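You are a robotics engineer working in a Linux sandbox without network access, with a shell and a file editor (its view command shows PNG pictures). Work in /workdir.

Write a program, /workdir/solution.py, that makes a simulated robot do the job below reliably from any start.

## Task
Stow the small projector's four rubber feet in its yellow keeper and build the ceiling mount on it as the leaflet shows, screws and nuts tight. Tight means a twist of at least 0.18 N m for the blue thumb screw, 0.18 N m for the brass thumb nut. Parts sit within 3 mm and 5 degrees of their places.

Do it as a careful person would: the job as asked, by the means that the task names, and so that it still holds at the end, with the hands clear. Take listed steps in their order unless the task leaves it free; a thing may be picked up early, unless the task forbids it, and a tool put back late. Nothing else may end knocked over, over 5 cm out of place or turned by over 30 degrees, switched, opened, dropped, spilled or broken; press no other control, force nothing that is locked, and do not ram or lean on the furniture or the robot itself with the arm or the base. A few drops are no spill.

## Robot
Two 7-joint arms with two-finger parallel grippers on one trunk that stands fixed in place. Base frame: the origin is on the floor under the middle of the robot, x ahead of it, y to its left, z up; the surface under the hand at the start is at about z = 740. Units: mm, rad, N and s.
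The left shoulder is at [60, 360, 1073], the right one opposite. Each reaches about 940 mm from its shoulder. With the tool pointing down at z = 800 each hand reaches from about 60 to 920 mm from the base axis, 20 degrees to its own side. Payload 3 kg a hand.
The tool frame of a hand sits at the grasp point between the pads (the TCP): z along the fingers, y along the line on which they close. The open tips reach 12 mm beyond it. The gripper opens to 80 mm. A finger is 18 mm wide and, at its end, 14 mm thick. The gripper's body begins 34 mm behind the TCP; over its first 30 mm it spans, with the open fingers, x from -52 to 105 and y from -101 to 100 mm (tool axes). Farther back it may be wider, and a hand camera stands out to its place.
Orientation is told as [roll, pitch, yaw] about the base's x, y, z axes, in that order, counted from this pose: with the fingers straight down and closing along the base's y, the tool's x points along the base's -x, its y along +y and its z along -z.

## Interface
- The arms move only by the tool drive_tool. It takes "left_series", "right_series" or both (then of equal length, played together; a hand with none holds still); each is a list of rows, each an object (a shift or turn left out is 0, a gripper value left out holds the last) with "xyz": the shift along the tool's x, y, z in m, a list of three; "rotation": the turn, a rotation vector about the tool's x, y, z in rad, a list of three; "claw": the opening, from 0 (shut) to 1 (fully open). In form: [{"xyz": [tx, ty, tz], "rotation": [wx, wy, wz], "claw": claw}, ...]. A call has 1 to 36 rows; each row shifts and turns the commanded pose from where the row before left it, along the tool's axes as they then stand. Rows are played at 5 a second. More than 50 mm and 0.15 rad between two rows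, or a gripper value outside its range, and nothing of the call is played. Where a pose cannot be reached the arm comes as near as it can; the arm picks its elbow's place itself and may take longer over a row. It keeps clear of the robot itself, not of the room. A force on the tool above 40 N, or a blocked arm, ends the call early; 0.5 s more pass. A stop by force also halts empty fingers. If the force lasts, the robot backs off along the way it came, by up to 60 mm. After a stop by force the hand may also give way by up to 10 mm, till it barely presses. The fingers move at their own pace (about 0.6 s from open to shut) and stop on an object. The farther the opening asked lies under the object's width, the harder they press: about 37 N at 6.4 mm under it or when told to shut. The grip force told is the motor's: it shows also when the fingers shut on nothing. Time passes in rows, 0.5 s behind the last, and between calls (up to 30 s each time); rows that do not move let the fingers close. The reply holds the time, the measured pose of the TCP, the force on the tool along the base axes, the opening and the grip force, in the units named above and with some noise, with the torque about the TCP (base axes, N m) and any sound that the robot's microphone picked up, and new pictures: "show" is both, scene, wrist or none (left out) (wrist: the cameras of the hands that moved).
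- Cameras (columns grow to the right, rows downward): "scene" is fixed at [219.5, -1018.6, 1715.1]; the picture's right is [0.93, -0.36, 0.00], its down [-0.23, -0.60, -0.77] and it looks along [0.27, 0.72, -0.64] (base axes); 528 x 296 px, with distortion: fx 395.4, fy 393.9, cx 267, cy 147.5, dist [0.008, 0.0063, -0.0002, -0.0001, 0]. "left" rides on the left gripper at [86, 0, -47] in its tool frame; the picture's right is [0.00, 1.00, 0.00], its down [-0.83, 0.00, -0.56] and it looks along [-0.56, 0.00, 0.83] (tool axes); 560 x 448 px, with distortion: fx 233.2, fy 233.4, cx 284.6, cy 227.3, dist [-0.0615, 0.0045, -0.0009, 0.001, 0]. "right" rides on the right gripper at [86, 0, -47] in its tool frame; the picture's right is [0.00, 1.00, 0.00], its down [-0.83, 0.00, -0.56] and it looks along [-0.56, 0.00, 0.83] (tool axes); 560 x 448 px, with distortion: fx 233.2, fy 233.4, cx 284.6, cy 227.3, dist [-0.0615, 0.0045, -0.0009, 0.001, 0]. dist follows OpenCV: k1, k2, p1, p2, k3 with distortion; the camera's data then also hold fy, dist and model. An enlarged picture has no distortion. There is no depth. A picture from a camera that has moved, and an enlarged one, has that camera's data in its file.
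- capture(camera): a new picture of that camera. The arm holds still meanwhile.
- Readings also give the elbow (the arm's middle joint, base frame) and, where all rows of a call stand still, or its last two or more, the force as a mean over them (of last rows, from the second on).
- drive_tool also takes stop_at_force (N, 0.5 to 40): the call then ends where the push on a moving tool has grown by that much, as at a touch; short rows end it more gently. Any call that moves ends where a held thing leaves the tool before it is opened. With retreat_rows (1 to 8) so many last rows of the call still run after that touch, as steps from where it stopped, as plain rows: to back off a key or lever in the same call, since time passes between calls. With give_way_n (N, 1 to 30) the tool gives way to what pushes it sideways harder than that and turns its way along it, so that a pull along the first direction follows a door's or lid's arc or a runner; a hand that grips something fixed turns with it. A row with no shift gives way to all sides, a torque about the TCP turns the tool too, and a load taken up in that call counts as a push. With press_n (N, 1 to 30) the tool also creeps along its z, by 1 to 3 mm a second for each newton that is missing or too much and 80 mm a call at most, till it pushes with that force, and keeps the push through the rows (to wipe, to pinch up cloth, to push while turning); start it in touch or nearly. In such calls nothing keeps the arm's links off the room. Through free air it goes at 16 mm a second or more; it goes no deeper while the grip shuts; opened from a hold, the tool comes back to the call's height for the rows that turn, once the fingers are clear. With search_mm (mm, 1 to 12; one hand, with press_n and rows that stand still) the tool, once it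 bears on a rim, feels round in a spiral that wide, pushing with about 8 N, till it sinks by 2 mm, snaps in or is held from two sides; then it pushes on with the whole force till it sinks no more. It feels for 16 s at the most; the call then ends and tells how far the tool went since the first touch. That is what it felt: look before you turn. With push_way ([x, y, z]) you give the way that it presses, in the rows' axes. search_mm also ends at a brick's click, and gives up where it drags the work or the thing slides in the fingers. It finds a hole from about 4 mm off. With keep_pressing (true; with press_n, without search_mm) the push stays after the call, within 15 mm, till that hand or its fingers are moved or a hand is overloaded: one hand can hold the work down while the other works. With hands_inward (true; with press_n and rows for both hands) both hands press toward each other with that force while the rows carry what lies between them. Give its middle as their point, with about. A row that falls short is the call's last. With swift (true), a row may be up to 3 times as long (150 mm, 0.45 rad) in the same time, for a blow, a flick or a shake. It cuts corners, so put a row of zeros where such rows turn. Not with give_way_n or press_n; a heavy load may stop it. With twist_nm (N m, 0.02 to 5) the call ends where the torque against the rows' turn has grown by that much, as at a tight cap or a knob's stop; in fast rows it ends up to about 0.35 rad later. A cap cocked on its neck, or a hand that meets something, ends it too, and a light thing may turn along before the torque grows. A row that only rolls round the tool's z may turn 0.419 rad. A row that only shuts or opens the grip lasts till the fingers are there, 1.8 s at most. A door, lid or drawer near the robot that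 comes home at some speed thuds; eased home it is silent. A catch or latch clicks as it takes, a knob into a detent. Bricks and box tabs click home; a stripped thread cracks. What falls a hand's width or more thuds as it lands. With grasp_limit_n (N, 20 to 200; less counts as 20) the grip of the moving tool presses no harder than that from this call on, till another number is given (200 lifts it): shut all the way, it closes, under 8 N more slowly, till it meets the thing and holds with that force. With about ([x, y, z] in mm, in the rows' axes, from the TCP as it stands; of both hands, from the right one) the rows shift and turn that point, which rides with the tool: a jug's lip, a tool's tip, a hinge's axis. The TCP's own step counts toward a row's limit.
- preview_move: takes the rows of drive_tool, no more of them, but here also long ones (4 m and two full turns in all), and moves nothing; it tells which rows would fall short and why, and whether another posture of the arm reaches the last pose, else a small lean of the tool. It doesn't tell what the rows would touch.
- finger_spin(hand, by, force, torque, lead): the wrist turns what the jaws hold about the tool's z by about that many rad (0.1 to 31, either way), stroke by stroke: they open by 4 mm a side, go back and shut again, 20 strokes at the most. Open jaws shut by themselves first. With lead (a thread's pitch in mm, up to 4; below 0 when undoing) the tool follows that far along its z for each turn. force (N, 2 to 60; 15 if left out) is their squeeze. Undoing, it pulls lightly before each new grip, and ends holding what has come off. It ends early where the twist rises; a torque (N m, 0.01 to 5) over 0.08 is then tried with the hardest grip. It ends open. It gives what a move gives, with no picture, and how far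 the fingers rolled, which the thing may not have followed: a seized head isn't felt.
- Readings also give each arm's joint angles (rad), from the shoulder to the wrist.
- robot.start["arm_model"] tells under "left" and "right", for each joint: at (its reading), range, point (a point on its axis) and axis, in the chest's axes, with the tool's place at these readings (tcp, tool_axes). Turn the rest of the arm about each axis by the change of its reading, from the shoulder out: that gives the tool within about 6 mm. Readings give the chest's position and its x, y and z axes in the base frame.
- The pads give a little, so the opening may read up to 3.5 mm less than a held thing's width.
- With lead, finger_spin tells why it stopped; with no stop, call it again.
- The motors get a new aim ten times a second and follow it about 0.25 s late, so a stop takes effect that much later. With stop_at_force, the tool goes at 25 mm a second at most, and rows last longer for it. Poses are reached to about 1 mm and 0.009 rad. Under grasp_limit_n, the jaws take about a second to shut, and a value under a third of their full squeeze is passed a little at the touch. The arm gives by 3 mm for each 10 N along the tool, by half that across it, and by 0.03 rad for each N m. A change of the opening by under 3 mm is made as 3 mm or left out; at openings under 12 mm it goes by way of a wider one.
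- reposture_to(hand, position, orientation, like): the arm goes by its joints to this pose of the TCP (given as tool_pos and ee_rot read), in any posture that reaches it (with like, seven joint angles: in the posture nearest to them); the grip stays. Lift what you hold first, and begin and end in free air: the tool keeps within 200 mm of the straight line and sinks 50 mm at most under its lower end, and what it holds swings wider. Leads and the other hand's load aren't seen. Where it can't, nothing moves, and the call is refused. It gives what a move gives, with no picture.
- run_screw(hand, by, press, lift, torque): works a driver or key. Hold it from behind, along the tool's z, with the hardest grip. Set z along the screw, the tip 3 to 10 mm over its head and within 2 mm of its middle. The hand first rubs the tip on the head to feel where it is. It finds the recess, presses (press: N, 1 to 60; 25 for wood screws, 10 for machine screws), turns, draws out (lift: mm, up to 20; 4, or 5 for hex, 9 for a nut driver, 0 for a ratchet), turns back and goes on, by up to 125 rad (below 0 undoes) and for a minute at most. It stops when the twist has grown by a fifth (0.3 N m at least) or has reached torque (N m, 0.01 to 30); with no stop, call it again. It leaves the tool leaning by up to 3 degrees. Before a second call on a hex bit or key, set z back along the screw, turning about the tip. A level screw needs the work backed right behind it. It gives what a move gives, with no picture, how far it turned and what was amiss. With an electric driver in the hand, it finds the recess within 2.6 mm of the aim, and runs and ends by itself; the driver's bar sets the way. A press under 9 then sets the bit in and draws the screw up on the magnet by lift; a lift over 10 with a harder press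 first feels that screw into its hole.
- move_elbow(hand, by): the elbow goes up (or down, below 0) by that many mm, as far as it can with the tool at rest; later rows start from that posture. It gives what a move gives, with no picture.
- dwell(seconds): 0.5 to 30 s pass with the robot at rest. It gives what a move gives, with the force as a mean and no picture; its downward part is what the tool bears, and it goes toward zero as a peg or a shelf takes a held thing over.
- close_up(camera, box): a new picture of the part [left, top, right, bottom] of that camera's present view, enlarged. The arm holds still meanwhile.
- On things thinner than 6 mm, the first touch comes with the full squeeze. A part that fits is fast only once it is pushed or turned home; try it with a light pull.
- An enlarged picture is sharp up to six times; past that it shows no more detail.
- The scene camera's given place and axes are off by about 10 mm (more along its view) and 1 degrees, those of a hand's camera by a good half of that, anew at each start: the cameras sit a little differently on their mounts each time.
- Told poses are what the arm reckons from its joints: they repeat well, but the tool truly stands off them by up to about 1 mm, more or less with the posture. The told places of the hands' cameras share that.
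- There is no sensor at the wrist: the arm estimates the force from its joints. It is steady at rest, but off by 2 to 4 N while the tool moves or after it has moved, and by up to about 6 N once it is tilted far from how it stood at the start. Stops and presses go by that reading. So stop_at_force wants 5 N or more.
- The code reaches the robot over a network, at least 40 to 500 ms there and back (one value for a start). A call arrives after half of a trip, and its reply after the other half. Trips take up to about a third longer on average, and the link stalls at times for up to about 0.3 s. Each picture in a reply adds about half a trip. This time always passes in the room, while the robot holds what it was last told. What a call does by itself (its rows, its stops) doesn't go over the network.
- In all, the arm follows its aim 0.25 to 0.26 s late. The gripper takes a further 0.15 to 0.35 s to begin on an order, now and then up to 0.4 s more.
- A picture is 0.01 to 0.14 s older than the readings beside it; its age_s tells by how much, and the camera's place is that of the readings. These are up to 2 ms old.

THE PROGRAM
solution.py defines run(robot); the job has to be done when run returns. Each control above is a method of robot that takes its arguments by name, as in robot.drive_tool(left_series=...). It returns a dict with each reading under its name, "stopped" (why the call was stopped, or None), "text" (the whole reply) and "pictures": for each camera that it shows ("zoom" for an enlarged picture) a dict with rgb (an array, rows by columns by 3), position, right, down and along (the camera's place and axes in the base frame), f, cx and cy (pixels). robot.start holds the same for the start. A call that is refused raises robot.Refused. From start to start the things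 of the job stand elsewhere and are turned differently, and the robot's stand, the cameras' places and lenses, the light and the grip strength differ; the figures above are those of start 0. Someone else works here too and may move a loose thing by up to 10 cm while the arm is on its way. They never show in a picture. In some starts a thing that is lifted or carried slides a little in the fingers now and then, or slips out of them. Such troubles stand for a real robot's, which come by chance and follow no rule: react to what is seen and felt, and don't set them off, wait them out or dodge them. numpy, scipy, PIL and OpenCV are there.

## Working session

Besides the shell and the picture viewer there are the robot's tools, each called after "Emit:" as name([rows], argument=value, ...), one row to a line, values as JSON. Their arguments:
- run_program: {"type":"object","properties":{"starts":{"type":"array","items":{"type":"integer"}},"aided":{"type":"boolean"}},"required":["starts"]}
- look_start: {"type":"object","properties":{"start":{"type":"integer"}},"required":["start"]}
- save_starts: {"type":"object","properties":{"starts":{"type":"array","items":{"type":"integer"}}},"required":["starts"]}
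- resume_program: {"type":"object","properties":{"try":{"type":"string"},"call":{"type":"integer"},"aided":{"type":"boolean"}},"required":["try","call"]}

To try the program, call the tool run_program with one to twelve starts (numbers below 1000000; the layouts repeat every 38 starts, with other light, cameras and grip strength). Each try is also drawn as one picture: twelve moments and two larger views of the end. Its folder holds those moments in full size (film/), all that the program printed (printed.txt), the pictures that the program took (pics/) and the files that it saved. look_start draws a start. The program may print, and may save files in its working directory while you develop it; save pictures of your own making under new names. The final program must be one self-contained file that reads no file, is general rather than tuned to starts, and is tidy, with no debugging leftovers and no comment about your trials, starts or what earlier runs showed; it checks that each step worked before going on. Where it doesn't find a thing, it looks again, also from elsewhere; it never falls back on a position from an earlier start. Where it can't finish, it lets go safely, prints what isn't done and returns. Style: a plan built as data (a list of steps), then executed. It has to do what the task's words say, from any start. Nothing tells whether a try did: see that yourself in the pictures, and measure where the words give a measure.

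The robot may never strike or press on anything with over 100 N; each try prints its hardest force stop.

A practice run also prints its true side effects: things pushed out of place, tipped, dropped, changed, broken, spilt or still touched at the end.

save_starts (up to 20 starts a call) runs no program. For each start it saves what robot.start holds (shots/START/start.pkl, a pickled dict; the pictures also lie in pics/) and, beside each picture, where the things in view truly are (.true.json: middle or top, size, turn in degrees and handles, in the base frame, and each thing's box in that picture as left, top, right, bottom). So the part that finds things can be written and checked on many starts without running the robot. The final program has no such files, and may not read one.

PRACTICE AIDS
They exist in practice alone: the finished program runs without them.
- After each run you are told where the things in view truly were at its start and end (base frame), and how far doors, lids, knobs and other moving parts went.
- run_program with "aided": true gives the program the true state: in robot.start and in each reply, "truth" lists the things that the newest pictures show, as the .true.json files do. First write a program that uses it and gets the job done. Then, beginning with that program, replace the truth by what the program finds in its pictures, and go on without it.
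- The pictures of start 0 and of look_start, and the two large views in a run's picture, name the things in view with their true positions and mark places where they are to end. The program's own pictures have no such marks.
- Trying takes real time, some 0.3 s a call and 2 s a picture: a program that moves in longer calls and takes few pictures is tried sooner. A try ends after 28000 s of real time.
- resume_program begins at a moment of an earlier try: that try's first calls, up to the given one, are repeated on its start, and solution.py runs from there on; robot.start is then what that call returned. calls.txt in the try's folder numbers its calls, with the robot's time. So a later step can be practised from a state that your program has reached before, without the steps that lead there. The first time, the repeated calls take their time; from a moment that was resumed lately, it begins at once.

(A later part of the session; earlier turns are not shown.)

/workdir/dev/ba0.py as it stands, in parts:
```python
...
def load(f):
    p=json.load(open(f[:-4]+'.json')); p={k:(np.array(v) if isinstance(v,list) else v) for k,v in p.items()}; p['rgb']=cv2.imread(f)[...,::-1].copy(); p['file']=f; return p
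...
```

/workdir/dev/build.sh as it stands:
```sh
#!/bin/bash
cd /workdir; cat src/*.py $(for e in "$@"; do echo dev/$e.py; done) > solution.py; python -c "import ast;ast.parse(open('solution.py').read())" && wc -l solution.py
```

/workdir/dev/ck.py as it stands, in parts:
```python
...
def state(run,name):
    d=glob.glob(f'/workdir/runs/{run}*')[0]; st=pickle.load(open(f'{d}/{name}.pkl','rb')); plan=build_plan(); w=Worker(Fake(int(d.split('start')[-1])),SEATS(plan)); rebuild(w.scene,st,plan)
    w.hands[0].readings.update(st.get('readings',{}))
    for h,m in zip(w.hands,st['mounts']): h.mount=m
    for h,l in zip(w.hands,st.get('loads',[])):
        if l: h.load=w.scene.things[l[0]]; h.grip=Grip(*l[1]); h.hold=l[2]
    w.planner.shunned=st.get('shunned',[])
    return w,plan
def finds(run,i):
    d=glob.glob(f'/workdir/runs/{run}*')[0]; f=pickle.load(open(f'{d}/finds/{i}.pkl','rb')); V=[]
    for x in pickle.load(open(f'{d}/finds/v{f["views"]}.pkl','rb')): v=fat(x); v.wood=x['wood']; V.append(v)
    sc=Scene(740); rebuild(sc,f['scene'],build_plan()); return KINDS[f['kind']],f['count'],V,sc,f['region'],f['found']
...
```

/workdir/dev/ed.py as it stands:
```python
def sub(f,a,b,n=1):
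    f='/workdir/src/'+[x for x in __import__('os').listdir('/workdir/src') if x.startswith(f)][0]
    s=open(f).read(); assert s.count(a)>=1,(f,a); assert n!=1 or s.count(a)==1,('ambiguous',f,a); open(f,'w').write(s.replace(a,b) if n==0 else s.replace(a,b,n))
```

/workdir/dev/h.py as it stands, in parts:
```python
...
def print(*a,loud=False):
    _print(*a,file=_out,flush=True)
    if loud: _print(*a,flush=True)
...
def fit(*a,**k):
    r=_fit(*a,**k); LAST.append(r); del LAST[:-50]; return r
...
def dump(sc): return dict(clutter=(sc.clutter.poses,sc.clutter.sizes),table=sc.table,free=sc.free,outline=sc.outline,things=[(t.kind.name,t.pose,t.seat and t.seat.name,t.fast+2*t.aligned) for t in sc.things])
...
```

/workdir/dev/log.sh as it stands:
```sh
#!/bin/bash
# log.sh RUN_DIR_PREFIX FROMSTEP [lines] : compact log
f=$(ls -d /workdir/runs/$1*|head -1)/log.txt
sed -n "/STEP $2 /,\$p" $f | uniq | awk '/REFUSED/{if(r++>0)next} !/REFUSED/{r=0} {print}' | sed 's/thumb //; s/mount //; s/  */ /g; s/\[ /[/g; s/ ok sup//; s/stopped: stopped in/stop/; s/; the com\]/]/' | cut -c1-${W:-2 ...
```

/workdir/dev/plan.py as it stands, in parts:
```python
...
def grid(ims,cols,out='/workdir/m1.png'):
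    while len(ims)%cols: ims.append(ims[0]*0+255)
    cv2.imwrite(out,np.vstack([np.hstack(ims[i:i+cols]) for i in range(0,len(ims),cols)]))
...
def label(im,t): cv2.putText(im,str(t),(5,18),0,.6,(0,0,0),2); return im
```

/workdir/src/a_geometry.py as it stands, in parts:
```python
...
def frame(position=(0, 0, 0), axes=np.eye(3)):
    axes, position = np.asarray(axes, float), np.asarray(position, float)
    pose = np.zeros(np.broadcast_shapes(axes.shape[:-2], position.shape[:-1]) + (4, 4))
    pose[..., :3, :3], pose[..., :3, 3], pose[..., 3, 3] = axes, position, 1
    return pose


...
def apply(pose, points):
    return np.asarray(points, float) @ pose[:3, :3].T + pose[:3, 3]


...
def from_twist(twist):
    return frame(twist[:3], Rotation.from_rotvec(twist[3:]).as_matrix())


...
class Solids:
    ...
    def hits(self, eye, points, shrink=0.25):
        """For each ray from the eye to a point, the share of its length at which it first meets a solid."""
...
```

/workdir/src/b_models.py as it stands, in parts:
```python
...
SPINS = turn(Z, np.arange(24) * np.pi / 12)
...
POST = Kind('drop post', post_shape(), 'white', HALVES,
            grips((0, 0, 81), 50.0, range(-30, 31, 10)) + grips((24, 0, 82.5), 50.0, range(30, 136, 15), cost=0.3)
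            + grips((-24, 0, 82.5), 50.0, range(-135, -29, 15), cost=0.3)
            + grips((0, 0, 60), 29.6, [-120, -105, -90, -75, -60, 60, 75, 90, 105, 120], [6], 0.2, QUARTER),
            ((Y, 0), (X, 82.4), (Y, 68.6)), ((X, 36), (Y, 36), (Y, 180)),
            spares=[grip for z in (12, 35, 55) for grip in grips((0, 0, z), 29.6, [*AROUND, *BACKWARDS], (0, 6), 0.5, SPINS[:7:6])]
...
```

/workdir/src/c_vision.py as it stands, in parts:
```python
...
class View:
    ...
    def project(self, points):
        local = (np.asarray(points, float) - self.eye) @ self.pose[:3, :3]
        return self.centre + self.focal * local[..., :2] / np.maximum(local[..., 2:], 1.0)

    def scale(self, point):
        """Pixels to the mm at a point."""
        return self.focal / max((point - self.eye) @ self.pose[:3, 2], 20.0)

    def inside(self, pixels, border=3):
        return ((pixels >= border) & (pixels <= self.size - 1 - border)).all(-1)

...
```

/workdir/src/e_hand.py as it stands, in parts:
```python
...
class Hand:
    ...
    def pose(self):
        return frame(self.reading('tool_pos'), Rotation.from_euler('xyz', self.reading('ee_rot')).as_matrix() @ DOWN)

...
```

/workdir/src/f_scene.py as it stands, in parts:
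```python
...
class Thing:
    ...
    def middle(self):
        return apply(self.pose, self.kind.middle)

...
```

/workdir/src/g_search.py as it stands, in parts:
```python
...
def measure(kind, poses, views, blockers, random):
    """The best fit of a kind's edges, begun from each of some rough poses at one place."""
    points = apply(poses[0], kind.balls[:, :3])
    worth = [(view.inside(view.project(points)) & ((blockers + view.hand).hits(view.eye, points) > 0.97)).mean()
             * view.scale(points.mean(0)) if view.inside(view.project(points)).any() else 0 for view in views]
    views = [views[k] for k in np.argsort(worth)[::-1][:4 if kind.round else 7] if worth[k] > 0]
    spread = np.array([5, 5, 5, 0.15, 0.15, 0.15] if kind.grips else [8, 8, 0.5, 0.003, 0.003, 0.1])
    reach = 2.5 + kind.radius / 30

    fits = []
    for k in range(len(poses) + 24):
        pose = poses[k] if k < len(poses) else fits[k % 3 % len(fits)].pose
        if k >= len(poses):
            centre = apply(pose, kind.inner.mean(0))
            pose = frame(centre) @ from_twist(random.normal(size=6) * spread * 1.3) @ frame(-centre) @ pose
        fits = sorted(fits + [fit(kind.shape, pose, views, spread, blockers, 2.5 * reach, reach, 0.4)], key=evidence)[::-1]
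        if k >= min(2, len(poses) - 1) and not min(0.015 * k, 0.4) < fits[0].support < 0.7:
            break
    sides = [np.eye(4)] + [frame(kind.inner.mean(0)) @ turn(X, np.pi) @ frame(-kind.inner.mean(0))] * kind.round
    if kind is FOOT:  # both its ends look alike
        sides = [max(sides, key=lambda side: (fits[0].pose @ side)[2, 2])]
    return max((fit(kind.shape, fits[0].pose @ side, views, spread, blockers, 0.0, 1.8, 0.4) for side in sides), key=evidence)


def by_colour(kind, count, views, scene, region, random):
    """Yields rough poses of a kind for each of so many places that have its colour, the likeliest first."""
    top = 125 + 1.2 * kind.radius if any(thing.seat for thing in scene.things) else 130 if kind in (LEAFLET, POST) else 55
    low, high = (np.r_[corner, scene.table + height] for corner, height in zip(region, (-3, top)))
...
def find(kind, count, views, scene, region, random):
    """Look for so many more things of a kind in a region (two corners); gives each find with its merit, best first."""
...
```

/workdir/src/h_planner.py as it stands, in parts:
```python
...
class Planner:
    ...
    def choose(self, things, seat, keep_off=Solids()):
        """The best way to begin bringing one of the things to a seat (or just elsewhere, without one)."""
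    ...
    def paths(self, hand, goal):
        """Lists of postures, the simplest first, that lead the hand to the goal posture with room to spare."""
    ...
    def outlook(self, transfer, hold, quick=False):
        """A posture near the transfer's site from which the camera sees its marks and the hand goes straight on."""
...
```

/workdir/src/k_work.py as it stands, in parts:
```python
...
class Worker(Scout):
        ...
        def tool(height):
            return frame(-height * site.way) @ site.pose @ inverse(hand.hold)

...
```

```bash
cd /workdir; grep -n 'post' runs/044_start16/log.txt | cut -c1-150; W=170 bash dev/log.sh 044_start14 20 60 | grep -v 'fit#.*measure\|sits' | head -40
```

```text
2:   REFUSED after 94 reposture_to was refused: it found no way there; nothing moved right [0.7  0.77 0.18 1.26 0.19 1.4  0.79] -> [ 1.94  0.69 -0.86 
3:   REFUSED after 94 reposture_to was refused: it found no way there; nothing moved right [0.7  0.77 0.18 1.26 0.19 1.4  0.79] -> [ 1.94  0.69 -0.86 
4:   REFUSED after 94 reposture_to was refused: it found no way there; nothing moved right [0.7  0.77 0.18 1.26 0.19 1.4  0.79] -> [ 1.94  0.69 -0.86 
5:   REFUSED after 94 reposture_to was refused: it found no way there; nothing moved right [0.7  0.77 0.18 1.26 0.19 1.4  0.79] -> [ 1.94  0.69 -0.86 
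6:   REFUSED after 94 reposture_to was refused: it found no way there; nothing moved right [0.7  0.77 0.18 1.26 0.19 1.4  0.79] -> [ 1.94  0.69 -0.86 
7:   REFUSED after 96 reposture_to was refused: it found no way there; nothing moved right [ 1.3   0.7  -0.31  1.38  0.16  1.33  1.24] -> [ 1.94  0.69
8:   REFUSED after 96 reposture_to was refused: it found no way there; nothing moved right [ 1.3   0.7  -0.31  1.38  0.16  1.33  1.24] -> [ 1.94  0.69
9:   REFUSED after 96 reposture_to was refused: it found no way there; nothing moved right [ 1.3   0.7  -0.31  1.38  0.16  1.33  1.24] -> [ 1.94  0.69
10:   REFUSED after 96 reposture_to was refused: it found no way there; nothing moved right [ 1.3   0.7  -0.31  1.38  0.16  1.33  1.24] -> [ 1.94  0.6
11:   REFUSED after 96 reposture_to was refused: it found no way there; nothing moved right [ 1.3   0.7  -0.31  1.38  0.16  1.33  1.24] -> [ 1.94  0.6
12:   REFUSED after 96 reposture_to was refused: it found no way there; nothing moved right [ 1.3   0.7  -0.31  1.38  0.16  1.33  1.24] -> [ 1.94  0.6
13:   REFUSED after 97 reposture_to was refused: it found no way there; nothing moved right [ 1.24  0.64 -0.24  1.33  0.1   1.43  1.27] -> [ 1.94  0.6
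14:   REFUSED after 97 reposture_to was refused: it found no way there; nothing moved right [ 1.24  0.64 -0.24  1.33  0.1   1.43  1.27] -> [ 1.94  0.6
15:   REFUSED after 97 reposture_to was refused: it found no way there; nothing moved right [ 1.24  0.64 -0.24  1.33  0.1   1.43  1.27] -> [ 1.94  0.6
16:   REFUSED after 97 reposture_to was refused: it found no way there; nothing moved right [ 1.24  0.64 -0.24  1.33  0.1   1.43  1.27] -> [ 1.94  0.6
17:   REFUSED after 97 reposture_to was refused: it found no way there; nothing moved right [ 1.24  0.64 -0.24  1.33  0.1   1.43  1.27] -> [ 1.94  0.6
18:   REFUSED after 97 reposture_to was refused: it found no way there; nothing moved right [ 1.24  0.64 -0.24  1.33  0.1   1.43  1.27] -> [ 1.94  0.6
19:   REFUSED after 97 reposture_to was refused: it found no way there; nothing moved right [ 1.24  0.64 -0.24  1.33  0.1   1.43  1.27] -> [ 1.94  0.6
20:   REFUSED after 97 reposture_to was refused: it found no way there; nothing moved right [ 1.24  0.64 -0.24  1.33  0.1   1.43  1.27] -> [ 1.94  0.6
21:   REFUSED after 97 reposture_to was refused: it found no way there; nothing moved right [ 1.24  0.64 -0.24  1.33  0.1   1.43  1.27] -> [ 1.91  0.6
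22:   REFUSED after 98 reposture_to was refused: it found no way there; nothing moved right [ 1.23  0.61 -0.23  1.14  0.08  1.64  1.28] -> [ 1.94  0.6
23:   REFUSED after 98 reposture_to was refused: it found no way there; nothing moved right [ 1.23  0.61 -0.23  1.14  0.08  1.64  1.28] -> [ 1.94  0.6
24:   REFUSED after 98 reposture_to was refused: it found no way there; nothing moved right [ 1.23  0.61 -0.23  1.14  0.08  1.64  1.28] -> [ 1.94  0.6
25:   REFUSED after 98 reposture_to was refused: it found no way there; nothing moved right [ 1.23  0.61 -0.23  1.14  0.08  1.64  1.28] -> [ 1.94  0.6
26:   REFUSED after 98 reposture_to was refused: it found no way there; nothing moved right [ 1.23  0.61 -0.23  1.14  0.08  1.64  1.28] -> [ 1.94  0.6
27:   REFUSED after 98 reposture_to was refused: it found no way there; nothing moved right [ 1.23  0.61 -0.23  1.14  0.08  1.64  1.28] -> [ 1.94  0.6
28:   REFUSED after 98 reposture_to was refused: it found no way there; nothing moved right [ 1.23  0.61 -0.23  1.14  0.08  1.64  1.28] -> [ 1.94  0.6
29:   REFUSED after 98 reposture_to was refused: it found no way there; nothing moved right [ 1.23  0.61 -0.23  1.14  0.08  1.64  1.28] -> [ 1.94  0.6
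30:   REFUSED after 98 reposture_to was refused: it found no way there; nothing moved right [ 1.23  0.61 -0.23  1.14  0.08  1.64  1.28] -> [ 1.91  0.6
31:   REFUSED after 98 reposture_to was refused: it found no way there; nothing moved right [ 1.23  0.61 -0.23  1.14  0.08  1.64  1.28] -> [ 1.94  0.6
32:   REFUSED after 98 reposture_to was refused: it found no way there; nothing moved right [ 1.23  0.61 -0.23  1.14  0.08  1.64  1.28] -> [ 1.91  0.6
33:   REFUSED after 98 reposture_to was refused: it found no way there; nothing moved right [ 1.23  0.61 -0.23  1.14  0.08  1.64  1.28] -> [ 1.48  0.6
34:   REFUSED after 101 reposture_to was refused: it found no way there; nothing moved right [ 0.76 -0.05 -0.39  2.04  0.01  1.26  1.56] -> [ 1.91  0.
35:   REFUSED after 101 reposture_to was refused: it found no way there; nothing moved right [ 0.76 -0.05 -0.39  2.04  0.01  1.26  1.56] -> [ 1.94  0.
36:   REFUSED after 101 reposture_to was refused: it found no way there; nothing moved right [ 0.76 -0.05 -0.39  2.04  0.01  1.26  1.56] -> [ 1.94  0.
37:   REFUSED after 101 reposture_to was refused: it found no way there; nothing moved right [ 0.76 -0.05 -0.39  2.04  0.01  1.26  1.56] -> [ 1.94  0.
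38:   REFUSED after 101 reposture_to was refused: it found no way there; nothing moved right [ 0.76 -0.05 -0.39  2.04  0.01  1.26  1.56] -> [ 1.94  0.
39:   REFUSED after 101 reposture_to was refused: it found no way there; nothing moved right [ 0.76 -0.05 -0.39  2.04  0.01  1.26  1.56] -> [ 1.94  0.
40:   REFUSED after 101 reposture_to was refused: it found no way there; nothing moved right [ 0.76 -0.05 -0.39  2.04  0.01  1.26  1.56] -> [ 1.94  0.
41:   REFUSED after 101 reposture_to was refused: it found no way there; nothing moved right [ 0.76 -0.05 -0.39  2.04  0.01  1.26  1.56] -> [ 1.94  0.
42:   REFUSED after 101 reposture_to was refused: it found no way there; nothing moved right [ 0.76 -0.05 -0.39  2.04  0.01  1.26  1.56] -> [ 1.91  0.
43:   REFUSED after 101 reposture_to was refused: it found no way there; nothing moved right [ 0.76 -0.05 -0.39  2.04  0.01  1.26  1.56] -> [ 1.94  0.
44:   REFUSED after 101 reposture_to was refused: it found no way there; nothing moved right [ 0.76 -0.05 -0.39  2.04  0.01  1.26  1.56] -> [ 1.91  0.
45:   REFUSED after 102 reposture_to was refused: it found no way there; nothing moved right [ 1.22  0.23 -0.49  1.6   0.    1.46  1.64] -> [ 1.91  0.
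51:  find#4 drop post x1 60v 12s 0.26(985,514,841 46°) 0.22(821,249,779 71°)
54:  find#7 post stand x1 60v 2s 0.75(785,358,748 0°)
59:  find#12 drop post x1 2v 7s 0.07(1074,607,779 27°) 0.06(1022,496,847 90°)
60:  fit#1 look_about post stand ok sup 0.73 n 1113 d [-0.17 -0.06  0.35] rot 0.1
61:  find#13 drop post x1 4v 5s 0.17(832,253,772 61°) 0.17(827,259,816 69°)
62:  find#14 drop post x1 4v 4s 0.22(825,251,771 79°) 0.18(840,219,825 12°)
63:  find#15 drop post x1 60v 14s 0.43(600,590,843 86°) 0.25(822,250,784 62°)
64:  find#16 drop post x1 4v 2s 0.17(622,658,789 7°)
65:  fit#2 look_about post stand ok sup 0.72/0.73 n 1116 d [ 0.19 -0.13  0.25] rot 0.0
66:  find#17 drop post x1 4v 4s 0.33(827,253,778 69°) 0.18(829,260,814 69°)
67:  find#18 drop post x1 3v 4s 0.19(151,347,866 79°) 0.07(115,327,789 8°)
68:  find#19 drop post x1 60v 13s 0.25(822,250,779 71°) 0.16(829,206,819 5°)
69:  fit#3 look_about post stand ok sup 0.72 n 1107 d [-0.07  0.13  0.11] rot 0.1
70:  find#20 drop post x1 4v 7s 0.17(825,252,781 71°) 0.15(827,259,830 71°)
72:  find#21 drop post x1 4v 5s 0.18(825,250,773 75°) 0.16(840,227,814 30°)
73:  find#22 drop post x1 1v 7s 0.29(1024,7,746 74°) 0.26(887,-102,818 74°)
268:   REFUSED after 681 reposture_to was refused: it found no way there; nothing moved right [ 0.87  0.68  0.22  1.51 -0.8   1.46 -1.39] -> [ 1.38  0
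269:   REFUSED after 681 reposture_to was refused: it found no way there; nothing moved right [ 0.87  0.68  0.22  1.51 -0.8   1.46 -1.39] -> [ 1.38  0
270:   REFUSED after 682 reposture_to was refused: it found no way there; nothing moved right [ 0.87  0.6   0.23  1.48 -0.78  1.55 -1.45] -> [ 1.38  0
271:   REFUSED after 682 reposture_to was refused: it found no way there; nothing moved right [ 0.87  0.6   0.23  1.48 -0.78  1.55 -1.45] -> [ 1.44  0
272:   REFUSED after 682 reposture_to was refused: it found no way there; nothing moved right [ 0.87  0.6   0.23  1.48 -0.78  1.55 -1.45] -> [ 1.44  0
273:   REFUSED after 682 reposture_to was refused: it found no way there; nothing moved right [ 0.87  0.6   0.23  1.48 -0.78  1.55 -1.45] -> [ 1.38  0
274:   REFUSED after 682 reposture_to was refused: it found no way there; nothing moved right [ 0.87  0.6   0.23  1.48 -0.78  1.55 -1.45] -> [ 1.38  0
275:   REFUSED after 682 reposture_to was refused: it found no way there; nothing moved right [ 0.87  0.6   0.23  1.48 -0.78  1.55 -1.45] -> [ 1.36  0
276:   REFUSED after 683 reposture_to was refused: it found no way there; nothing moved right [ 0.88  0.53  0.24  1.37 -0.77  1.68 -1.56] -> [ 1.36  0
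277:   REFUSED after 683 reposture_to was refused: it found no way there; nothing moved right [ 0.88  0.53  0.24  1.37 -0.77  1.68 -1.56] -> [ 1.44  0
278:   REFUSED after 683 reposture_to was refused: it found no way there; nothing moved right [ 0.88  0.53  0.24  1.37 -0.77  1.68 -1.56] -> [ 1.44  0
279:   REFUSED after 683 reposture_to was refused: it found no way there; nothing moved right [ 0.88  0.53  0.24  1.37 -0.77  1.68 -1.56] -> [ 1.38  0
280:   REFUSED after 683 reposture_to was refused: it found no way there; nothing moved right [ 0.88  0.53  0.24  1.37 -0.77  1.68 -1.56] -> [ 1.38  0
281:   REFUSED after 683 reposture_to was refused: it found no way there; nothing moved right [ 0.88  0.53  0.24  1.37 -0.77  1.68 -1.56] -> [ 1.36  0
282:   REFUSED after 683 reposture_to was refused: it found no way there; nothing moved right [ 0.88  0.53  0.24  1.37 -0.77  1.68 -1.56] -> [ 1.36  0
283:   REFUSED after 683 reposture_to was refused: it found no way there; nothing moved right [ 0.88  0.53  0.24  1.37 -0.77  1.68 -1.56] -> [ 1.21  0
284:   REFUSED after 685 reposture_to was refused: it found no way there; nothing moved right [ 0.55 -0.12  0.07  2.23 -0.76  1.51 -0.96] -> [ 1.36  0
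285:   REFUSED after 685 reposture_to was refused: it found no way there; nothing moved right [ 0.55 -0.12  0.07  2.23 -0.76  1.51 -0.96] -> [ 1.44  0
286:   REFUSED after 685 reposture_to was refused: it found no way there; nothing moved right [ 0.55 -0.12  0.07  2.23 -0.76  1.51 -0.96] -> [ 1.44  0
287:   REFUSED after 685 reposture_to was refused: it found no way there; nothing moved right [ 0.55 -0.12  0.07  2.23 -0.76  1.51 -0.96] -> [ 1.38  0
288:   REFUSED after 685 reposture_to was refused: it found no way there; nothing moved right [ 0.55 -0.12  0.07  2.23 -0.76  1.51 -0.96] -> [ 1.38  0
289:   REFUSED after 685 reposture_to was refused: it found no way there; nothing moved right [ 0.55 -0.12  0.07  2.23 -0.76  1.51 -0.96] -> [ 1.36  0
290:   REFUSED after 685 reposture_to was refused: it found no way there; nothing moved right [ 0.55 -0.12  0.07  2.23 -0.76  1.51 -0.96] -> [ 1.36  0
291:   REFUSED after 686 reposture_to was refused: it found no way there; nothing moved right [ 0.97  0.18  0.12  1.9  -1.09  1.76 -0.99] -> [ 1.36  0
294:   REFUSED after 687 reposture_to was refused: it found no way there; nothing moved right [ 0.97  0.18  0.12  1.9  -1.09  1.76 -0.99] -> [ 1.57  1
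295:   REFUSED after 687 reposture_to was refused: it found no way there; nothing moved right [ 0.97  0.18  0.12  1.9  -1.09  1.76 -0.99] -> [ 1.6   1
296:   REFUSED after 687 reposture_to was refused: it found no way there; nothing moved right [ 0.97  0.18  0.12  1.9  -1.09  1.76 -0.99] -> [ 1.57  1
297:   REFUSED after 687 reposture_to was refused: it found no way there; nothing moved right [ 0.97  0.18  0.12  1.9  -1.09  1.76 -0.99] -> [ 1.6   1
298:   REFUSED after 687 reposture_to was refused: it found no way there; nothing moved right [ 0.97  0.18  0.12  1.9  -1.09  1.76 -0.99] -> [ 1.6   1
299:   REFUSED after 687 reposture_to was refused: it found no way there; nothing moved right [ 0.97  0.18  0.12  1.9  -1.09  1.76 -0.99] -> [ 1.57  1
300:   REFUSED after 687 reposture_to was refused: it found no way there; nothing moved right [ 0.97  0.18  0.12  1.9  -1.09  1.76 -0.99] -> [ 1.6   1
301:   REFUSED after 687 reposture_to was refused: it found no way there; nothing moved right [ 0.97  0.18  0.12  1.9  -1.09  1.76 -0.99] -> [ 1.6   0
302:   REFUSED after 687 reposture_to was refused: it found no way there; nothing moved right [ 0.97  0.18  0.12  1.9  -1.09  1.76 -0.99] -> [ 1.57  1
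303:   REFUSED after 687 reposture_to was refused: it found no way there; nothing moved right [ 0.97  0.18  0.12  1.9  -1.09  1.76 -0.99] -> [ 1.6   0
304:   REFUSED after 688 reposture_to was refused: it found no way there; nothing moved right [ 1.27  0.6  -0.03  1.33 -1.09  2.03 -1.11] -> [ 1.6   0
305:   REFUSED after 688 reposture_to was refused: it found no way there; nothing moved right [ 1.27  0.6  -0.03  1.33 -1.09  2.03 -1.11] -> [ 1.57  1
306:   REFUSED after 688 reposture_to was refused: it found no way there; nothing moved right [ 1.27  0.6  -0.03  1.33 -1.09  2.03 -1.11] -> [ 1.6   1
307:   REFUSED after 688 reposture_to was refused: it found no way there; nothing moved right [ 1.27  0.6  -0.03  1.33 -1.09  2.03 -1.11] -> [ 1.57  1
308:   REFUSED after 688 reposture_to was refused: it found no way there; nothing moved right [ 1.27  0.6  -0.03  1.33 -1.09  2.03 -1.11] -> [ 1.6   1
309:   REFUSED after 688 reposture_to was refused: it found no way there; nothing moved right [ 1.27  0.6  -0.03  1.33 -1.09  2.03 -1.11] -> [ 1.6   1
310:   REFUSED after 688 reposture_to was refused: it found no way there; nothing moved right [ 1.27  0.6  -0.03  1.33 -1.09  2.03 -1.11] -> [ 1.57  1
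311:   REFUSED after 688 reposture_to was refused: it found no way there; nothing moved right [ 1.27  0.6  -0.03  1.33 -1.09  2.03 -1.11] -> [ 1.6   1
312:   REFUSED after 688 reposture_to was refused: it found no way there; nothing moved right [ 1.27  0.6  -0.03  1.33 -1.09  2.03 -1.11] -> [ 1.6   0
313:   REFUSED after 688 reposture_to was refused: it found no way there; nothing moved right [ 1.27  0.6  -0.03  1.33 -1.09  2.03 -1.11] -> [ 1.57  1
314:   REFUSED after 688 reposture_to was refused: it found no way there; nothing moved right [ 1.27  0.6  -0.03  1.33 -1.09  2.03 -1.11] -> [ 1.6   0
315:   REFUSED after 688 reposture_to was refused: it found no way there; nothing moved right [ 1.27  0.6  -0.03  1.33 -1.09  2.03 -1.11] -> [ 1.44  0
316:   REFUSED after 691 reposture_to was refused: it found no way there; nothing moved right [ 0.57  0.11 -0.03  1.86 -0.58  1.69 -1.02] -> [ 1.6   0
317:   REFUSED after 691 reposture_to was refused: it found no way there; nothing moved right [ 0.57  0.11 -0.03  1.86 -0.58  1.69 -1.02] -> [ 1.6   1
318:   REFUSED after 691 reposture_to was refused: it found no way there; nothing moved right [ 0.57  0.11 -0.03  1.86 -0.58  1.69 -1.02] -> [ 1.6   1
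319:   REFUSED after 691 reposture_to was refused: it found no way there; nothing moved right [ 0.57  0.11 -0.03  1.86 -0.58  1.69 -1.02] -> [ 1.6   1
320:   REFUSED after 691 reposture_to was refused: it found no way there; nothing moved right [ 0.57  0.11 -0.03  1.86 -0.58  1.69 -1.02] -> [ 1.6   1
321:   REFUSED after 691 reposture_to was refused: it found no way there; nothing moved right [ 0.57  0.11 -0.03  1.86 -0.58  1.69 -1.02] -> [ 1.6   0
322:   REFUSED after 691 reposture_to was refused: it found no way there; nothing moved right [ 0.57  0.11 -0.03  1.86 -0.58  1.69 -1.02] -> [ 1.6   0
323:   REFUSED after 692 reposture_to was refused: it found no way there; nothing moved right [ 1.06  0.59 -0.08  1.24 -0.85  2.06 -1.12] -> [ 1.6   0
324:   REFUSED after 692 reposture_to was refused: it found no way there; nothing moved right [ 1.06  0.59 -0.08  1.24 -0.85  2.06 -1.12] -> [ 1.57  1
325:   REFUSED after 692 reposture_to was refused: it found no way there; nothing moved right [ 1.06  0.59 -0.08  1.24 -0.85  2.06 -1.12] -> [ 1.6   1
326:   REFUSED after 692 reposture_to was refused: it found no way there; nothing moved right [ 1.06  0.59 -0.08  1.24 -0.85  2.06 -1.12] -> [ 1.57  1
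327:   REFUSED after 692 reposture_to was refused: it found no way there; nothing moved right [ 1.06  0.59 -0.08  1.24 -0.85  2.06 -1.12] -> [ 1.6   1
328:   REFUSED after 692 reposture_to was refused: it found no way there; nothing moved right [ 1.06  0.59 -0.08  1.24 -0.85  2.06 -1.12] -> [ 1.6   1
329:   REFUSED after 692 reposture_to was refused: it found no way there; nothing moved right [ 1.06  0.59 -0.08  1.24 -0.85  2.06 -1.12] -> [ 1.57  1
330:   REFUSED after 692 reposture_to was refused: it found no way there; nothing moved right [ 1.06  0.59 -0.08  1.24 -0.85  2.06 -1.12] -> [ 1.6   1
331:   REFUSED after 692 reposture_to was refused: it found no way there; nothing moved right [ 1.06  0.59 -0.08  1.24 -0.85  2.06 -1.12] -> [ 1.6   0
332:   REFUSED after 692 reposture_to was refused: it found no way there; nothing moved right [ 1.06  0.59 -0.08  1.24 -0.85  2.06 -1.12] -> [ 1.57  1
333:   REFUSED after 692 reposture_to was refused: it found no way there; nothing moved right [ 1.06  0.59 -0.08  1.24 -0.85  2.06 -1.12] -> [ 1.6   0
334:   REFUSED after 692 reposture_to was refused: it found no way there; nothing moved right [ 1.06  0.59 -0.08  1.24 -0.85  2.06 -1.12] -> [ 1.36  0
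335:   REFUSED after 694 reposture_to was refused: it found no way there; nothing moved right [ 0.72  0.1  -0.18  1.87 -0.58  1.67 -1.03] -> [ 1.6   0
336:   REFUSED after 694 reposture_to was refused: it found no way there; nothing moved right [ 0.72  0.1  -0.18  1.87 -0.58  1.67 -1.03] -> [ 1.6   1
337:   REFUSED after 694 reposture_to was refused: it found no way there; nothing moved right [ 0.72  0.1  -0.18  1.87 -0.58  1.67 -1.03] -> [ 1.6   1
338:   REFUSED after 694 reposture_to was refused: it found no way there; nothing moved right [ 0.72  0.1  -0.18  1.87 -0.58  1.67 -1.03] -> [ 1.6   1
339:   REFUSED after 694 reposture_to was refused: it found no way there; nothing moved right [ 0.72  0.1  -0.18  1.87 -0.58  1.67 -1.03] -> [ 1.6   1
340:   REFUSED after 694 reposture_to was refused: it found no way there; nothing moved right [ 0.72  0.1  -0.18  1.87 -0.58  1.67 -1.03] -> [ 1.6   0
341:   REFUSED after 694 reposture_to was refused: it found no way there; nothing moved right [ 0.72  0.1  -0.18  1.87 -0.58  1.67 -1.03] -> [ 1.6   0
342:   REFUSED after 695 reposture_to was refused: it found no way there; nothing moved right [ 1.1   0.59 -0.13  1.26 -0.86  2.05 -1.11] -> [ 1.6   0
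383:  fit#117 look_about post stand ok sup 0.83 n 872 d [ 0.02 -0.01 -0.32] rot 0.0
390:  fit#120 look_about post stand ok sup 0.82 n 872 d [ 0.08 -0.21  0.12] rot 0.0
554:STEP 34 place the drop post in the clevis
555:  find#25 drop post x1 60v 12s 0.21(818,253,782 74°) 0.15(867,-79,935 98°)
556:  fit#203 look_about post stand ok sup 0.73 n 1161 d [-0.07  0.2  -0.03] rot 0.0
557:  find#26 drop post x1 4v 7s 0.18(830,261,816 76°) 0.18(753,333,886 59°)
558:  find#27 drop post x1 4v 9s 0.28(937,5,834 12°) 0.23(890,-28,776 92°)
559:  find#28 drop post x1 60v 13s 0.21(821,246,787 67°) 0.15(818,227,864 11°)
560:  fit#204 look_about post stand ok sup 0.75 n 1095 d [-0.03 -0.    0.11] rot 0.1
561:  find#29 drop post x1 4v 7s 0.18(825,252,776 71°) 0.18(808,346,884 77°)
562:  find#30 drop post x1 4v 9s 0.24(829,250,768 68°) 0.23(828,250,827 78°)
563: SETBACK sb7 call 1791: no drop post is to be found @ place
564:  find#31 drop post x1 60v 14s 0.22(820,250,785 65°) 0.16(968,-32,770 69°)
565:  fit#205 look_about post stand ok sup 0.74 n 1134 d [-0.12 -0.02  0.24] rot 0.0
566:  find#32 drop post x1 4v 10s 0.25(828,253,780 67°) 0.24(760,333,874 66°)
567:  find#33 drop post x1 3v 9s 0.24(986,26,819 92°) 0.19(813,0,924 79°)
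568:  find#34 drop post x1 60v 13s 0.20(825,252,770 73°) 0.18(845,202,857 4°)
569:  fit#206 look_about post stand ok sup 0.74 n 1040 d [-0.11  0.14 -0.31] rot 0.1
570:  find#35 drop post x1 4v 6s 0.30(830,254,775 69°) 0.14(824,256,815 76°)
571:  find#36 drop post x1 4v 10s 0.24(880,288,932 5°) 0.22(752,305,928 74°)
572: SETBACK sb8 call 1989: no drop post is to be found @ place
573:ENOUGH at 34 t 2515 cpu 281 | 18:right arm finds no clear path | 18:right arm finds no clear path | 20:thumb screw or something else was in way of
STEP 20 place screw 4 in its socket
 transfer screw right [624. -290. 753.] -> [412. 271. 753.] STOP lean [0, 0] w 25.8 cpu 81
 fit#129 sight screw 0.68/0.69 n 266 d [-0.02 -0.03 0.36] rot 0.5
 gap 23.7 grip 25.9
 [730 drive_tool STOP: stopped in row 7 (right hand): the held thing left the tool; the commanded pose is now the measured one] [1.7 1.1 1.2]
 SETBACK sb3 call 731: the screw could not be lifted @ place>pick
 fit#130 look_about screw tray 0.76 n 1256 d [0.13 -0.04 0.02] rot 0.0
 fit#131 look_about locking pin 0.76 n 1088 d [-0.28 0.14 -0.35] rot 0.4
 find#18 screw x1 4v 2s 0.69(606,-291,752 90°)
 transfer screw left [606. -291. 753.] -> [746. 201. 849.] final lean [31, 59] w 25.8 cpu 83
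 fit#132 sight screw 0.62/0.73 n 269 d [-0.53 -0.35 1.02] rot 2.3
 gap 23.9 grip 25.9
 SETBACK sb4 call 754: the left arm finds no clear path @ place>travel>follow_path
 transfer screw left [606. -292. 784.] -> [746. 201. 849.] final lean [28, 61] w 25.8 cpu 84
 SETBACK sb5 call 755: the left arm finds no clear path @ place>travel>follow_path
 transfer screw left [606. -292. 784.] -> [746. 201. 849.] final lean [28, 61] w 25.8 cpu 85
 SETBACK sb6 call 756: the left arm finds no clear path @ place>travel>follow_path
 transfer screw left [606. -292. 784.] -> [746. 201. 849.] final lean [28, 61] w 25.8 cpu 85
 SETBACK sb7 call 757: the left arm finds no clear path @ place>travel>follow_path
 transfer screw left [606. -292. 784.] -> [746. 201. 849.] final lean [28, 61] w 25.8 cpu 86
 SETBACK sb8 call 758: the left arm finds no clear path @ place>travel>follow_path
 transfer screw left [606. -292. 784.] -> [746. 201. 849.] final lean [28, 61] w 25.8 cpu 86
 SETBACK sb9 call 759: the left arm finds no clear path @ place>travel>follow_path
 transfer screw left [606. -292. 784.] -> [427. 181. 753.] STOP lean [28, 28] w 25.8 cpu 88
 lowered NO TOUCH [0.59 0.16 -0.96] [1.2 -0.5 1.3]
 fit#135 sight screw 0.68 n 222 d [0.06 -0.55 1.54] rot 0.5
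 transfer screw left [426. 180. 754.] -> [746. 201. 849.] final lean [0, 89] w 25.8 cpu 88
 fit#136 sight screw 0.82 n 217 d [-0.23 0.33 -0.29] rot 0.8
 gap 23.9 grip 26.0
 lowered touch [-0.21 0.17 -0.37] [3.1 -2. 2. ]
== checkpoint step 21 call 794 t 1228.2 cpu 89
STEP 21 align screw 1 in its socket
 gap 22.5 grip 25.8
 arm offset 0.20
== checkpoint step 22 call 809 t 1249.4 cpu 90
STEP 22 align screw 2 in its socket
 gap 22.7 grip 25.8
 arm offset 0.57
== checkpoint step 23 call 821 t 1267.0 cpu 90
STEP 23 align screw 3 in its socket
```

```bash
cd /workdir; cat > dev/t.py <<'E'
exec(open('/workdir/dev/plan.py').read())
d='runs/044_start16'
ims=[]
p=np.array([827,252,775.])
for i in range(1,40):
    try: f=pickle.load(open(f'{d}/finds/{i}.pkl','rb'))
    except: break
    if f['kind']!='drop post': continue
    a=finds('044_start16',i)
    V=[v for v in a[2] if v.inside(v.project(p),60) and v.hand.hits(v.eye,p[None])[0]>1]
    V=sorted(V,key=lambda v:-v.scale(p))[:2]
    for v in V:
        c=v.project(p); r=90*v.scale(p); M=np.array([[120/r,0,120-120/r*c[0]],[0,120/r,120-120/r*c[1]]])
        ims.append(label(np.ascontiguousarray(cv2.warpAffine(v.rgb,M,(240,240))[...,::-1]),i))
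grid(ims[:15],5)
E
python dev/t.py
```

```text
(no output)
```

View /workdir/m1.png

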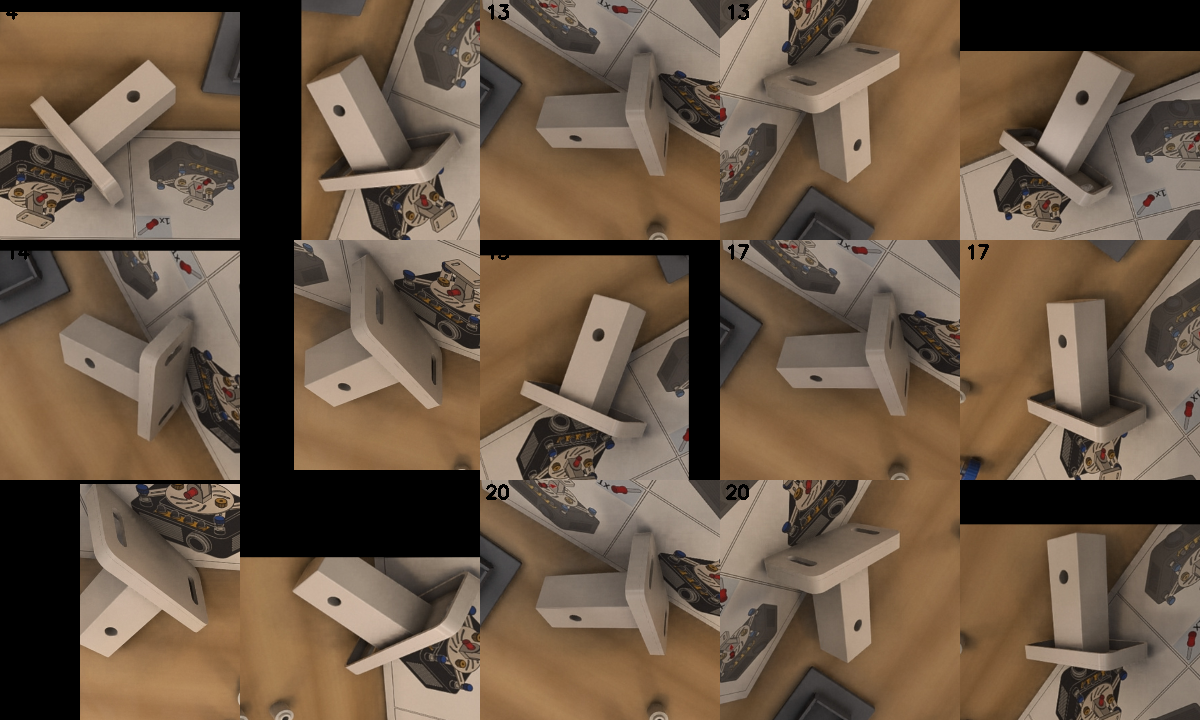

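```bash
cd /workdir; cat > dev/t.py <<'E'
exec(open('/workdir/dev/ed.py').read())
sub('b',"((X, 36), (Y, 36), (Y, 180)),","[(X, 36), (Y, 36), (Y, 180)] + [(spun[:3, 0], 72) for spun in SPINS[[2, 4, 8, 10]]],")
E
python dev/t.py; bash dev/build.sh; cat > dev/t.py <<'E'
exec(open('/workdir/dev/plan.py').read())
import time
for run,ids in (('044_start16',(4,13,14,15,17,19,20,25,26)),('042_start27',(4,13)),('041_start27',(4,14)),('042_start33',(4,14))):
  for i in ids:
    a=finds(run,i); t=time.time()
    r=find(a[0],1,a[2],a[3],a[4],np.random.default_rng(1))
    print(run,i,len(a[2]),'%.0fs'%(time.time()-t),[('%.2f'%m,t.middle.round(),t.pose[2,:3].round(2)) for m,t in r[:2]])
E
python dev/t.py
```

```text
2580 solution.py
044_start16 4 60 16s [('0.24', array([827., 248., 771.]), array([-0.11,  0.94,  0.33])), ('0.18', array([831., 204., 823.]), array([-0.91, -0.14,  0.4 ]))]
044_start16 13 4 7s [('0.33', array([829., 252., 772.]), array([-0.21,  0.91,  0.35])), ('0.18', array([822., 263., 807.]), array([-0.94,  0.06,  0.35]))]
044_start16 14 4 5s [('0.21', array([824., 256., 780.]), array([-0.73, -0.32,  0.61])), ('0.20', array([844., 210., 802.]), array([-0.88, -0.03,  0.48]))]
044_start16 15 60 6s [('0.80', array([826., 251., 775.]), array([-0.69, -0.64,  0.35]))]
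044_start16 17 4 7s [('0.21', array([823., 250., 778.]), array([-0.2 ,  0.94,  0.27])), ('0.17', array([827., 258., 812.]), array([-0.98,  0.07,  0.18]))]
044_start16 19 60 15s [('0.25', array([822., 250., 779.]), array([-0.01,  0.94,  0.33])), ('0.19', array([831., 205., 851.]), array([-0.88, -0.01,  0.47]))]
044_start16 20 4 7s [('0.32', array([831., 253., 771.]), array([-0.93, -0.12,  0.35])), ('0.16', array([819., 269., 822.]), array([-0.94,  0.07,  0.35]))]
044_start16 25 60 7s [('0.80', array([827., 252., 774.]), array([-0.69, -0.64,  0.35]))]
044_start16 26 4 11s [('0.22', array([801., 359., 876.]), array([-0.85, -0.01,  0.52])), ('0.22', array([829., 250., 775.]), array([-0.89, -0.37,  0.26]))]
042_start27 4 60 18s [('0.20', array([950.,  91., 815.]), array([-0.09, -0.12,  0.99])), ('0.20', array([967., 146., 805.]), array([-0.84,  0.12,  0.53]))]
042_start27 13 60 8s [('0.66', array([861., 201., 784.]), array([ 0.02, -0.  ,  1.  ]))]
041_start27 4 60 8s [('0.87', array([861., 200., 783.]), array([-0., -0.,  1.]))]
041_start27 14 60 5s [('0.88', array([862., 200., 784.]), array([-0., -0.,  1.]))]
042_start33 4 60 15s [('0.28', array([923., 606., 809.]), array([-0.94,  0.01,  0.35])), ('0.26', array([843., 334., 783.]), array([ 0.02, -0.22,  0.98]))]
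042_start33 14 4 3s [('0.75', array([832., 278., 768.]), array([-0.93,  0.01,  0.36]))]
```

```bash
cd /workdir; cat > dev/t.py <<'E'
exec(open('/workdir/dev/ed.py').read())
sub('g',"""    fits = []
    for k in range(len(poses) + 24):
        pose = poses[k] if k < len(poses) else fits[k % 3 % len(fits)].pose
        if k >= len(poses):
            centre = apply(pose, kind.inner.mean(0))
            pose = frame(centre) @ from_twist(random.normal(size=6) * spread * 1.3) @ frame(-centre) @ pose
        fits = sorted(fits + [fit(kind.shape, pose, views, spread, blockers, 2.5 * reach, reach, 0.4)], key=evidence)[::-1]
        if k >= min(2, len(poses) - 1) and not min(0.015 * k, 0.4) < fits[0].support < 0.7:
            break
""","""    fits = []

    def attempt(pose):
        fits.append(fit(kind.shape, pose, views, spread, blockers, 2.5 * reach, reach, 0.4))
        fits.sort(key=evidence, reverse=True)

    def jogged(pose):
        centre = apply(pose, kind.inner.mean(0))
        return frame(centre) @ from_twist(random.normal(size=6) * spread * 1.3) @ frame(-centre) @ pose

    for k in range(len(poses) + 24):
        attempt(poses[k] if k < len(poses) else jogged(fits[k % 3 % len(fits)].pose))
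        if kind is POST and k in (4, 9, 20) and fits[0].support < 0.7:  # its colour hardly tells how it is rolled
            for pose in fits[0].pose @ SPINS[1:12]:
                attempt(pose)
        if k >= min(2, len(poses) - 1) and not min(0.015 * k, 0.4) < fits[0].support < 0.7:
            break
""")
E
python dev/t.py; bash dev/build.sh; cat > dev/t.py <<'E'
exec(open('/workdir/dev/plan.py').read())
import time
for run,ids in (('044_start16',(4,13,14,15,17,19,20,25,26)),('042_start27',(4,13)),('041_start27',(4,14)),('042_start33',(4,14))):
  for i in ids:
    a=finds(run,i); t=time.time()
    r=find(a[0],1,a[2],a[3],a[4],np.random.default_rng(1))
    print(run,i,len(a[2]),'%.0fs'%(time.time()-t),[('%.2f'%m,t.middle.round(),t.pose[2,:3].round(2)) for m,t in r[:1]])
E
python dev/t.py
```

```text
2588 solution.py
044_start16 4 60 9s [('0.82', array([826., 251., 775.]), array([0.69, 0.64, 0.35]))]
044_start16 13 4 4s [('0.82', array([826., 251., 775.]), array([0.68, 0.64, 0.35]))]
044_start16 14 4 8s [('0.28', array([825., 255., 778.]), array([0.6 , 0.58, 0.55]))]
044_start16 15 60 6s [('0.80', array([826., 251., 775.]), array([0.69, 0.64, 0.35]))]
044_start16 17 4 3s [('0.81', array([827., 251., 775.]), array([0.68, 0.64, 0.35]))]
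044_start16 19 60 6s [('0.81', array([827., 252., 774.]), array([0.69, 0.64, 0.35]))]
044_start16 20 4 4s [('0.82', array([826., 252., 775.]), array([0.68, 0.64, 0.35]))]
044_start16 25 60 7s [('0.80', array([827., 252., 774.]), array([0.69, 0.64, 0.35]))]
044_start16 26 4 4s [('0.82', array([827., 252., 774.]), array([0.68, 0.64, 0.35]))]
042_start27 4 60 28s [('0.23', array([941., 138., 825.]), array([ 0.68, -0.67,  0.28]))]
042_start27 13 60 8s [('0.79', array([861., 200., 783.]), array([0., 0., 1.]))]
041_start27 4 60 6s [('0.87', array([861., 200., 783.]), array([-0., -0.,  1.]))]
041_start27 14 60 6s [('0.88', array([862., 200., 784.]), array([-0., -0.,  1.]))]
042_start33 4 60 6s [('0.89', array([833., 335., 783.]), array([ 0., -0.,  1.]))]
042_start33 14 4 3s [('0.75', array([832., 278., 768.]), array([-0.93,  0.01,  0.36]))]
```

```bash
cd /workdir; cat > dev/t.py <<'E'
exec(open('/workdir/dev/plan.py').read())
a=finds('044_start16',13); r=find(a[0],1,a[2],a[3],a[4],np.random.default_rng(1))
for k in (1,34):
    f='runs/044_start16/ck%d.pkl'%k; st=pickle.load(open(f,'rb')); st['things'].append(('drop post',r[0][1].pose,None,0)); print(st['clutter'][0][:,:3,3].round()); pickle.dump(st,open(f,'wb'))
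E
python dev/t.py; cat dev/sim.py | cut -c1-200; time python dev/sim.py 16 | tail -30 | cut -c1-200
```

```text
[[215. 572. 756.]
 [278. 114. 756.]
 [706. 609. 756.]
 [782. 610. 756.]]
[[215. 572. 756.]
 [278. 114. 756.]
 [706. 609. 756.]
 [782. 610. 756.]]
# offline: run the executor with perfect skills; prints the moves chosen per layout
exec(open('/workdir/dev/plan.py').read())
def keep(w):
    sc=w.scene; pickle.dump(dict(table=sc.table,free=sc.free,outline=sc.outline,things=[(t.kind.name,t.pose,t.seat and t.seat.name,t.fast+2*t.aligned) for t in sc.things]),open('/workdir/dev/stuck%d.p
def simulate(w,plan,verbose=False):
    out=[]; sc=w.scene
    def perform(m,seat=None):
        if isinstance(m,Pull):
            out.append('PULL(%s %.0fmm %.0fdeg)'%(m.hand.side[0],*np.multiply(apart(m.poses[0],m.poses[-1]),[1,57.3]))); sc.place(sc.projector,m.poses[-1]); return
        m.thing.pose=m.site.pose; m.thing.remote=False
        L=[int(np.degrees(np.arccos(np.clip(-(p@m.grip.tool)[2,2],-1,1)))) for p in (m.source,m.site.pose)]
        if m.final: m.thing.seat=seat
        out.append('%s%s%s'%(m.thing.kind.name.split()[-1][:2],'' if m.final else '>stop'+'!'*m.grip.spare,'' if max(L)<25 else '%d/%d'%tuple(L)))
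    def fasten(step,access,means):
        t=sc.anchor(step.seat)
        try: access(t); t.aligned=True; t.fast=step.action!='align'
        except Blocked: perform(w.way_out([t],access))
    w.perform,w.work_on,w.search=perform,fasten,lambda *a:None; w.finished|={s for s in plan if s.action in("find_things","inspect")}
    t=time.time()
    for step in plan:
        for i in range(10):
            if w.is_done(step): break
            w.tries[step]+=1
            try:
                if getattr(w,step.action)(step): w.finished.add(step)
            except Setback as e: keep(w); return out+['FAIL %s %s: %s'%(step.action,step.seat and step.seat.name,e)],time.time()-t
        else: return out+['LOOP %s'%(step.seat and step.seat.name)],time.time()-t
    return out,time.time()-t
if __name__=='__main__' and len(sys.argv)>1:
  for s in map(int,sys.argv[1:]):
    w,plan=scene(s); w.n=s; miss={k.name:w.scene.missing(k) for k in STOCK if w.scene.missing(k)}; s0=w.planner.stretch(w.scene.projector.pose)
    o,t=simulate(w,plan); print(s,'stretch %.0f'%s0,miss or '','%.0fs'%t,*o,flush=True)
16 stretch 595  37s fo fo fo fo sp sp sp sp ar ar sc30/59 sc4/90 sc17/75 sc>stop sc29/59 di nu nu FAIL place the drop post in the clevis: the drop post cannot be got at
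real	0m38.534s
user	0m38.289s
sys	0m0.210s
```

```bash
cd /workdir; cat > dev/t.py <<'E'
exec(open('/workdir/dev/plan.py').read())
w,plan=state('044_start14','sb4')
h=w.hands[0]; P=w.planner; sc=w.scene
seat=plan[20].seat
P.shunned=[]
m=P.choose([h.load],seat); goal=P.outlook(m,h.hold)
print(h.joints,h.pose[:3,3]);print(goal,h.arm.tool(goal)[:3,3])
_room=P.room
def room(hand,joints,*a,**k):
    r=_room(hand,joints,*a,**k)
    if len(joints)>42 or len(joints)==2: print(len(joints),'min %.1f at %d'%(r.min(),r.argmin()),r[:8].round(0),r[-8:].round(0))
    return r
P.room=room
print(len(list(P.paths(h,goal))))
E
python dev/t.py; grep -c REFUSED runs/04[34]*/log.txt | tr '\n' ' '
```

```text
[ 1.17  1.25 -0.56  1.05  1.19  0.7   1.88] [ 603.2 -272.4  792.6]
[-0.31  1.    0.46  1.2   0.62  1.44 -2.1 ] [748.9  209.26 911.07]
2 min 22.2 at 1 [25. 22.] [25. 22.]
102 min -60.4 at 45 [25. 23. 21. 18. 12.  5. -0. -2.] [11.  8.  7.  8. 12. 15. 19. 22.]
102 min -60.4 at 45 [25. 23. 21. 18. 12.  5. -0. -2.] [11.  8.  7.  8. 12. 15. 19. 22.]
110 min -40.0 at 69 [25. 30. 30. 30. 30. 30. 30. 30.] [ 8.  7.  7.  9. 12. 16. 19. 22.]
110 min -40.0 at 69 [25. 30. 30. 30. 30. 30. 30. 30.] [ 8.  7.  7.  9. 12. 16. 19. 22.]
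104 min -44.3 at 38 [25. 24. 22. 19. 14.  8.  4.  3.] [30. 30. 30. 30. 30. 30. 30. 22.]
117 min -30.3 at 78 [25. 30. 30. 30. 30. 30. 30. 30.] [ 5.  4.  6.  9. 12. 15. 19. 22.]
119 min -5.6 at 71 [25. 30. 30. 30. 30. 30. 30. 30.] [30. 30. 30. 30. 30. 30. 30. 22.]
104 min -23.1 at 41 [25. 24. 24. 22. 17. 13. 11.  9.] [30. 30. 30. 30. 30. 30. 30. 22.]
178 min -5.5 at 30 [25. 23. 21. 19. 17. 15. 14. 12.] [30. 30. 26. 26. 30. 24. 22. 22.]
190 min -5.5 at 30 [25. 23. 21. 19. 17. 15. 14. 12.] [30. 30. 30. 30. 30. 30. 30. 22.]
303 min -5.5 at 30 [25. 23. 21. 19. 17. 15. 14. 12.] [30. 30. 30. 30. 30. 30. 30. 22.]
281 min -5.5 at 30 [25. 23. 21. 19. 17. 15. 14. 12.] [30. 30. 30. 30. 30. 30. 30. 22.]
384 min -5.5 at 30 [25. 23. 21. 19. 17. 15. 14. 12.] [30. 30. 30. 30. 30. 30. 30. 22.]
0
runs/043_start23/log.txt:0 runs/043_start25/log.txt:0 runs/043_start27/log.txt:0 runs/043_start33/log.txt:1 runs/043_start34/log.txt:1 runs/043_start35/log.txt:0 runs/043_start36/log.txt:2 runs/043_start37/log.txt:0 runs/044_start12/log.txt:1 runs/044_start14/log.txt:0 runs/044_start15/log.txt:14 runs/044_start16/log.txt:117 runs/044_start22/log.txt:1 runs/044_start27/log.txt:0 runs/044_start7/log.txt:0 runs/044_start9/log.txt:0 
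```

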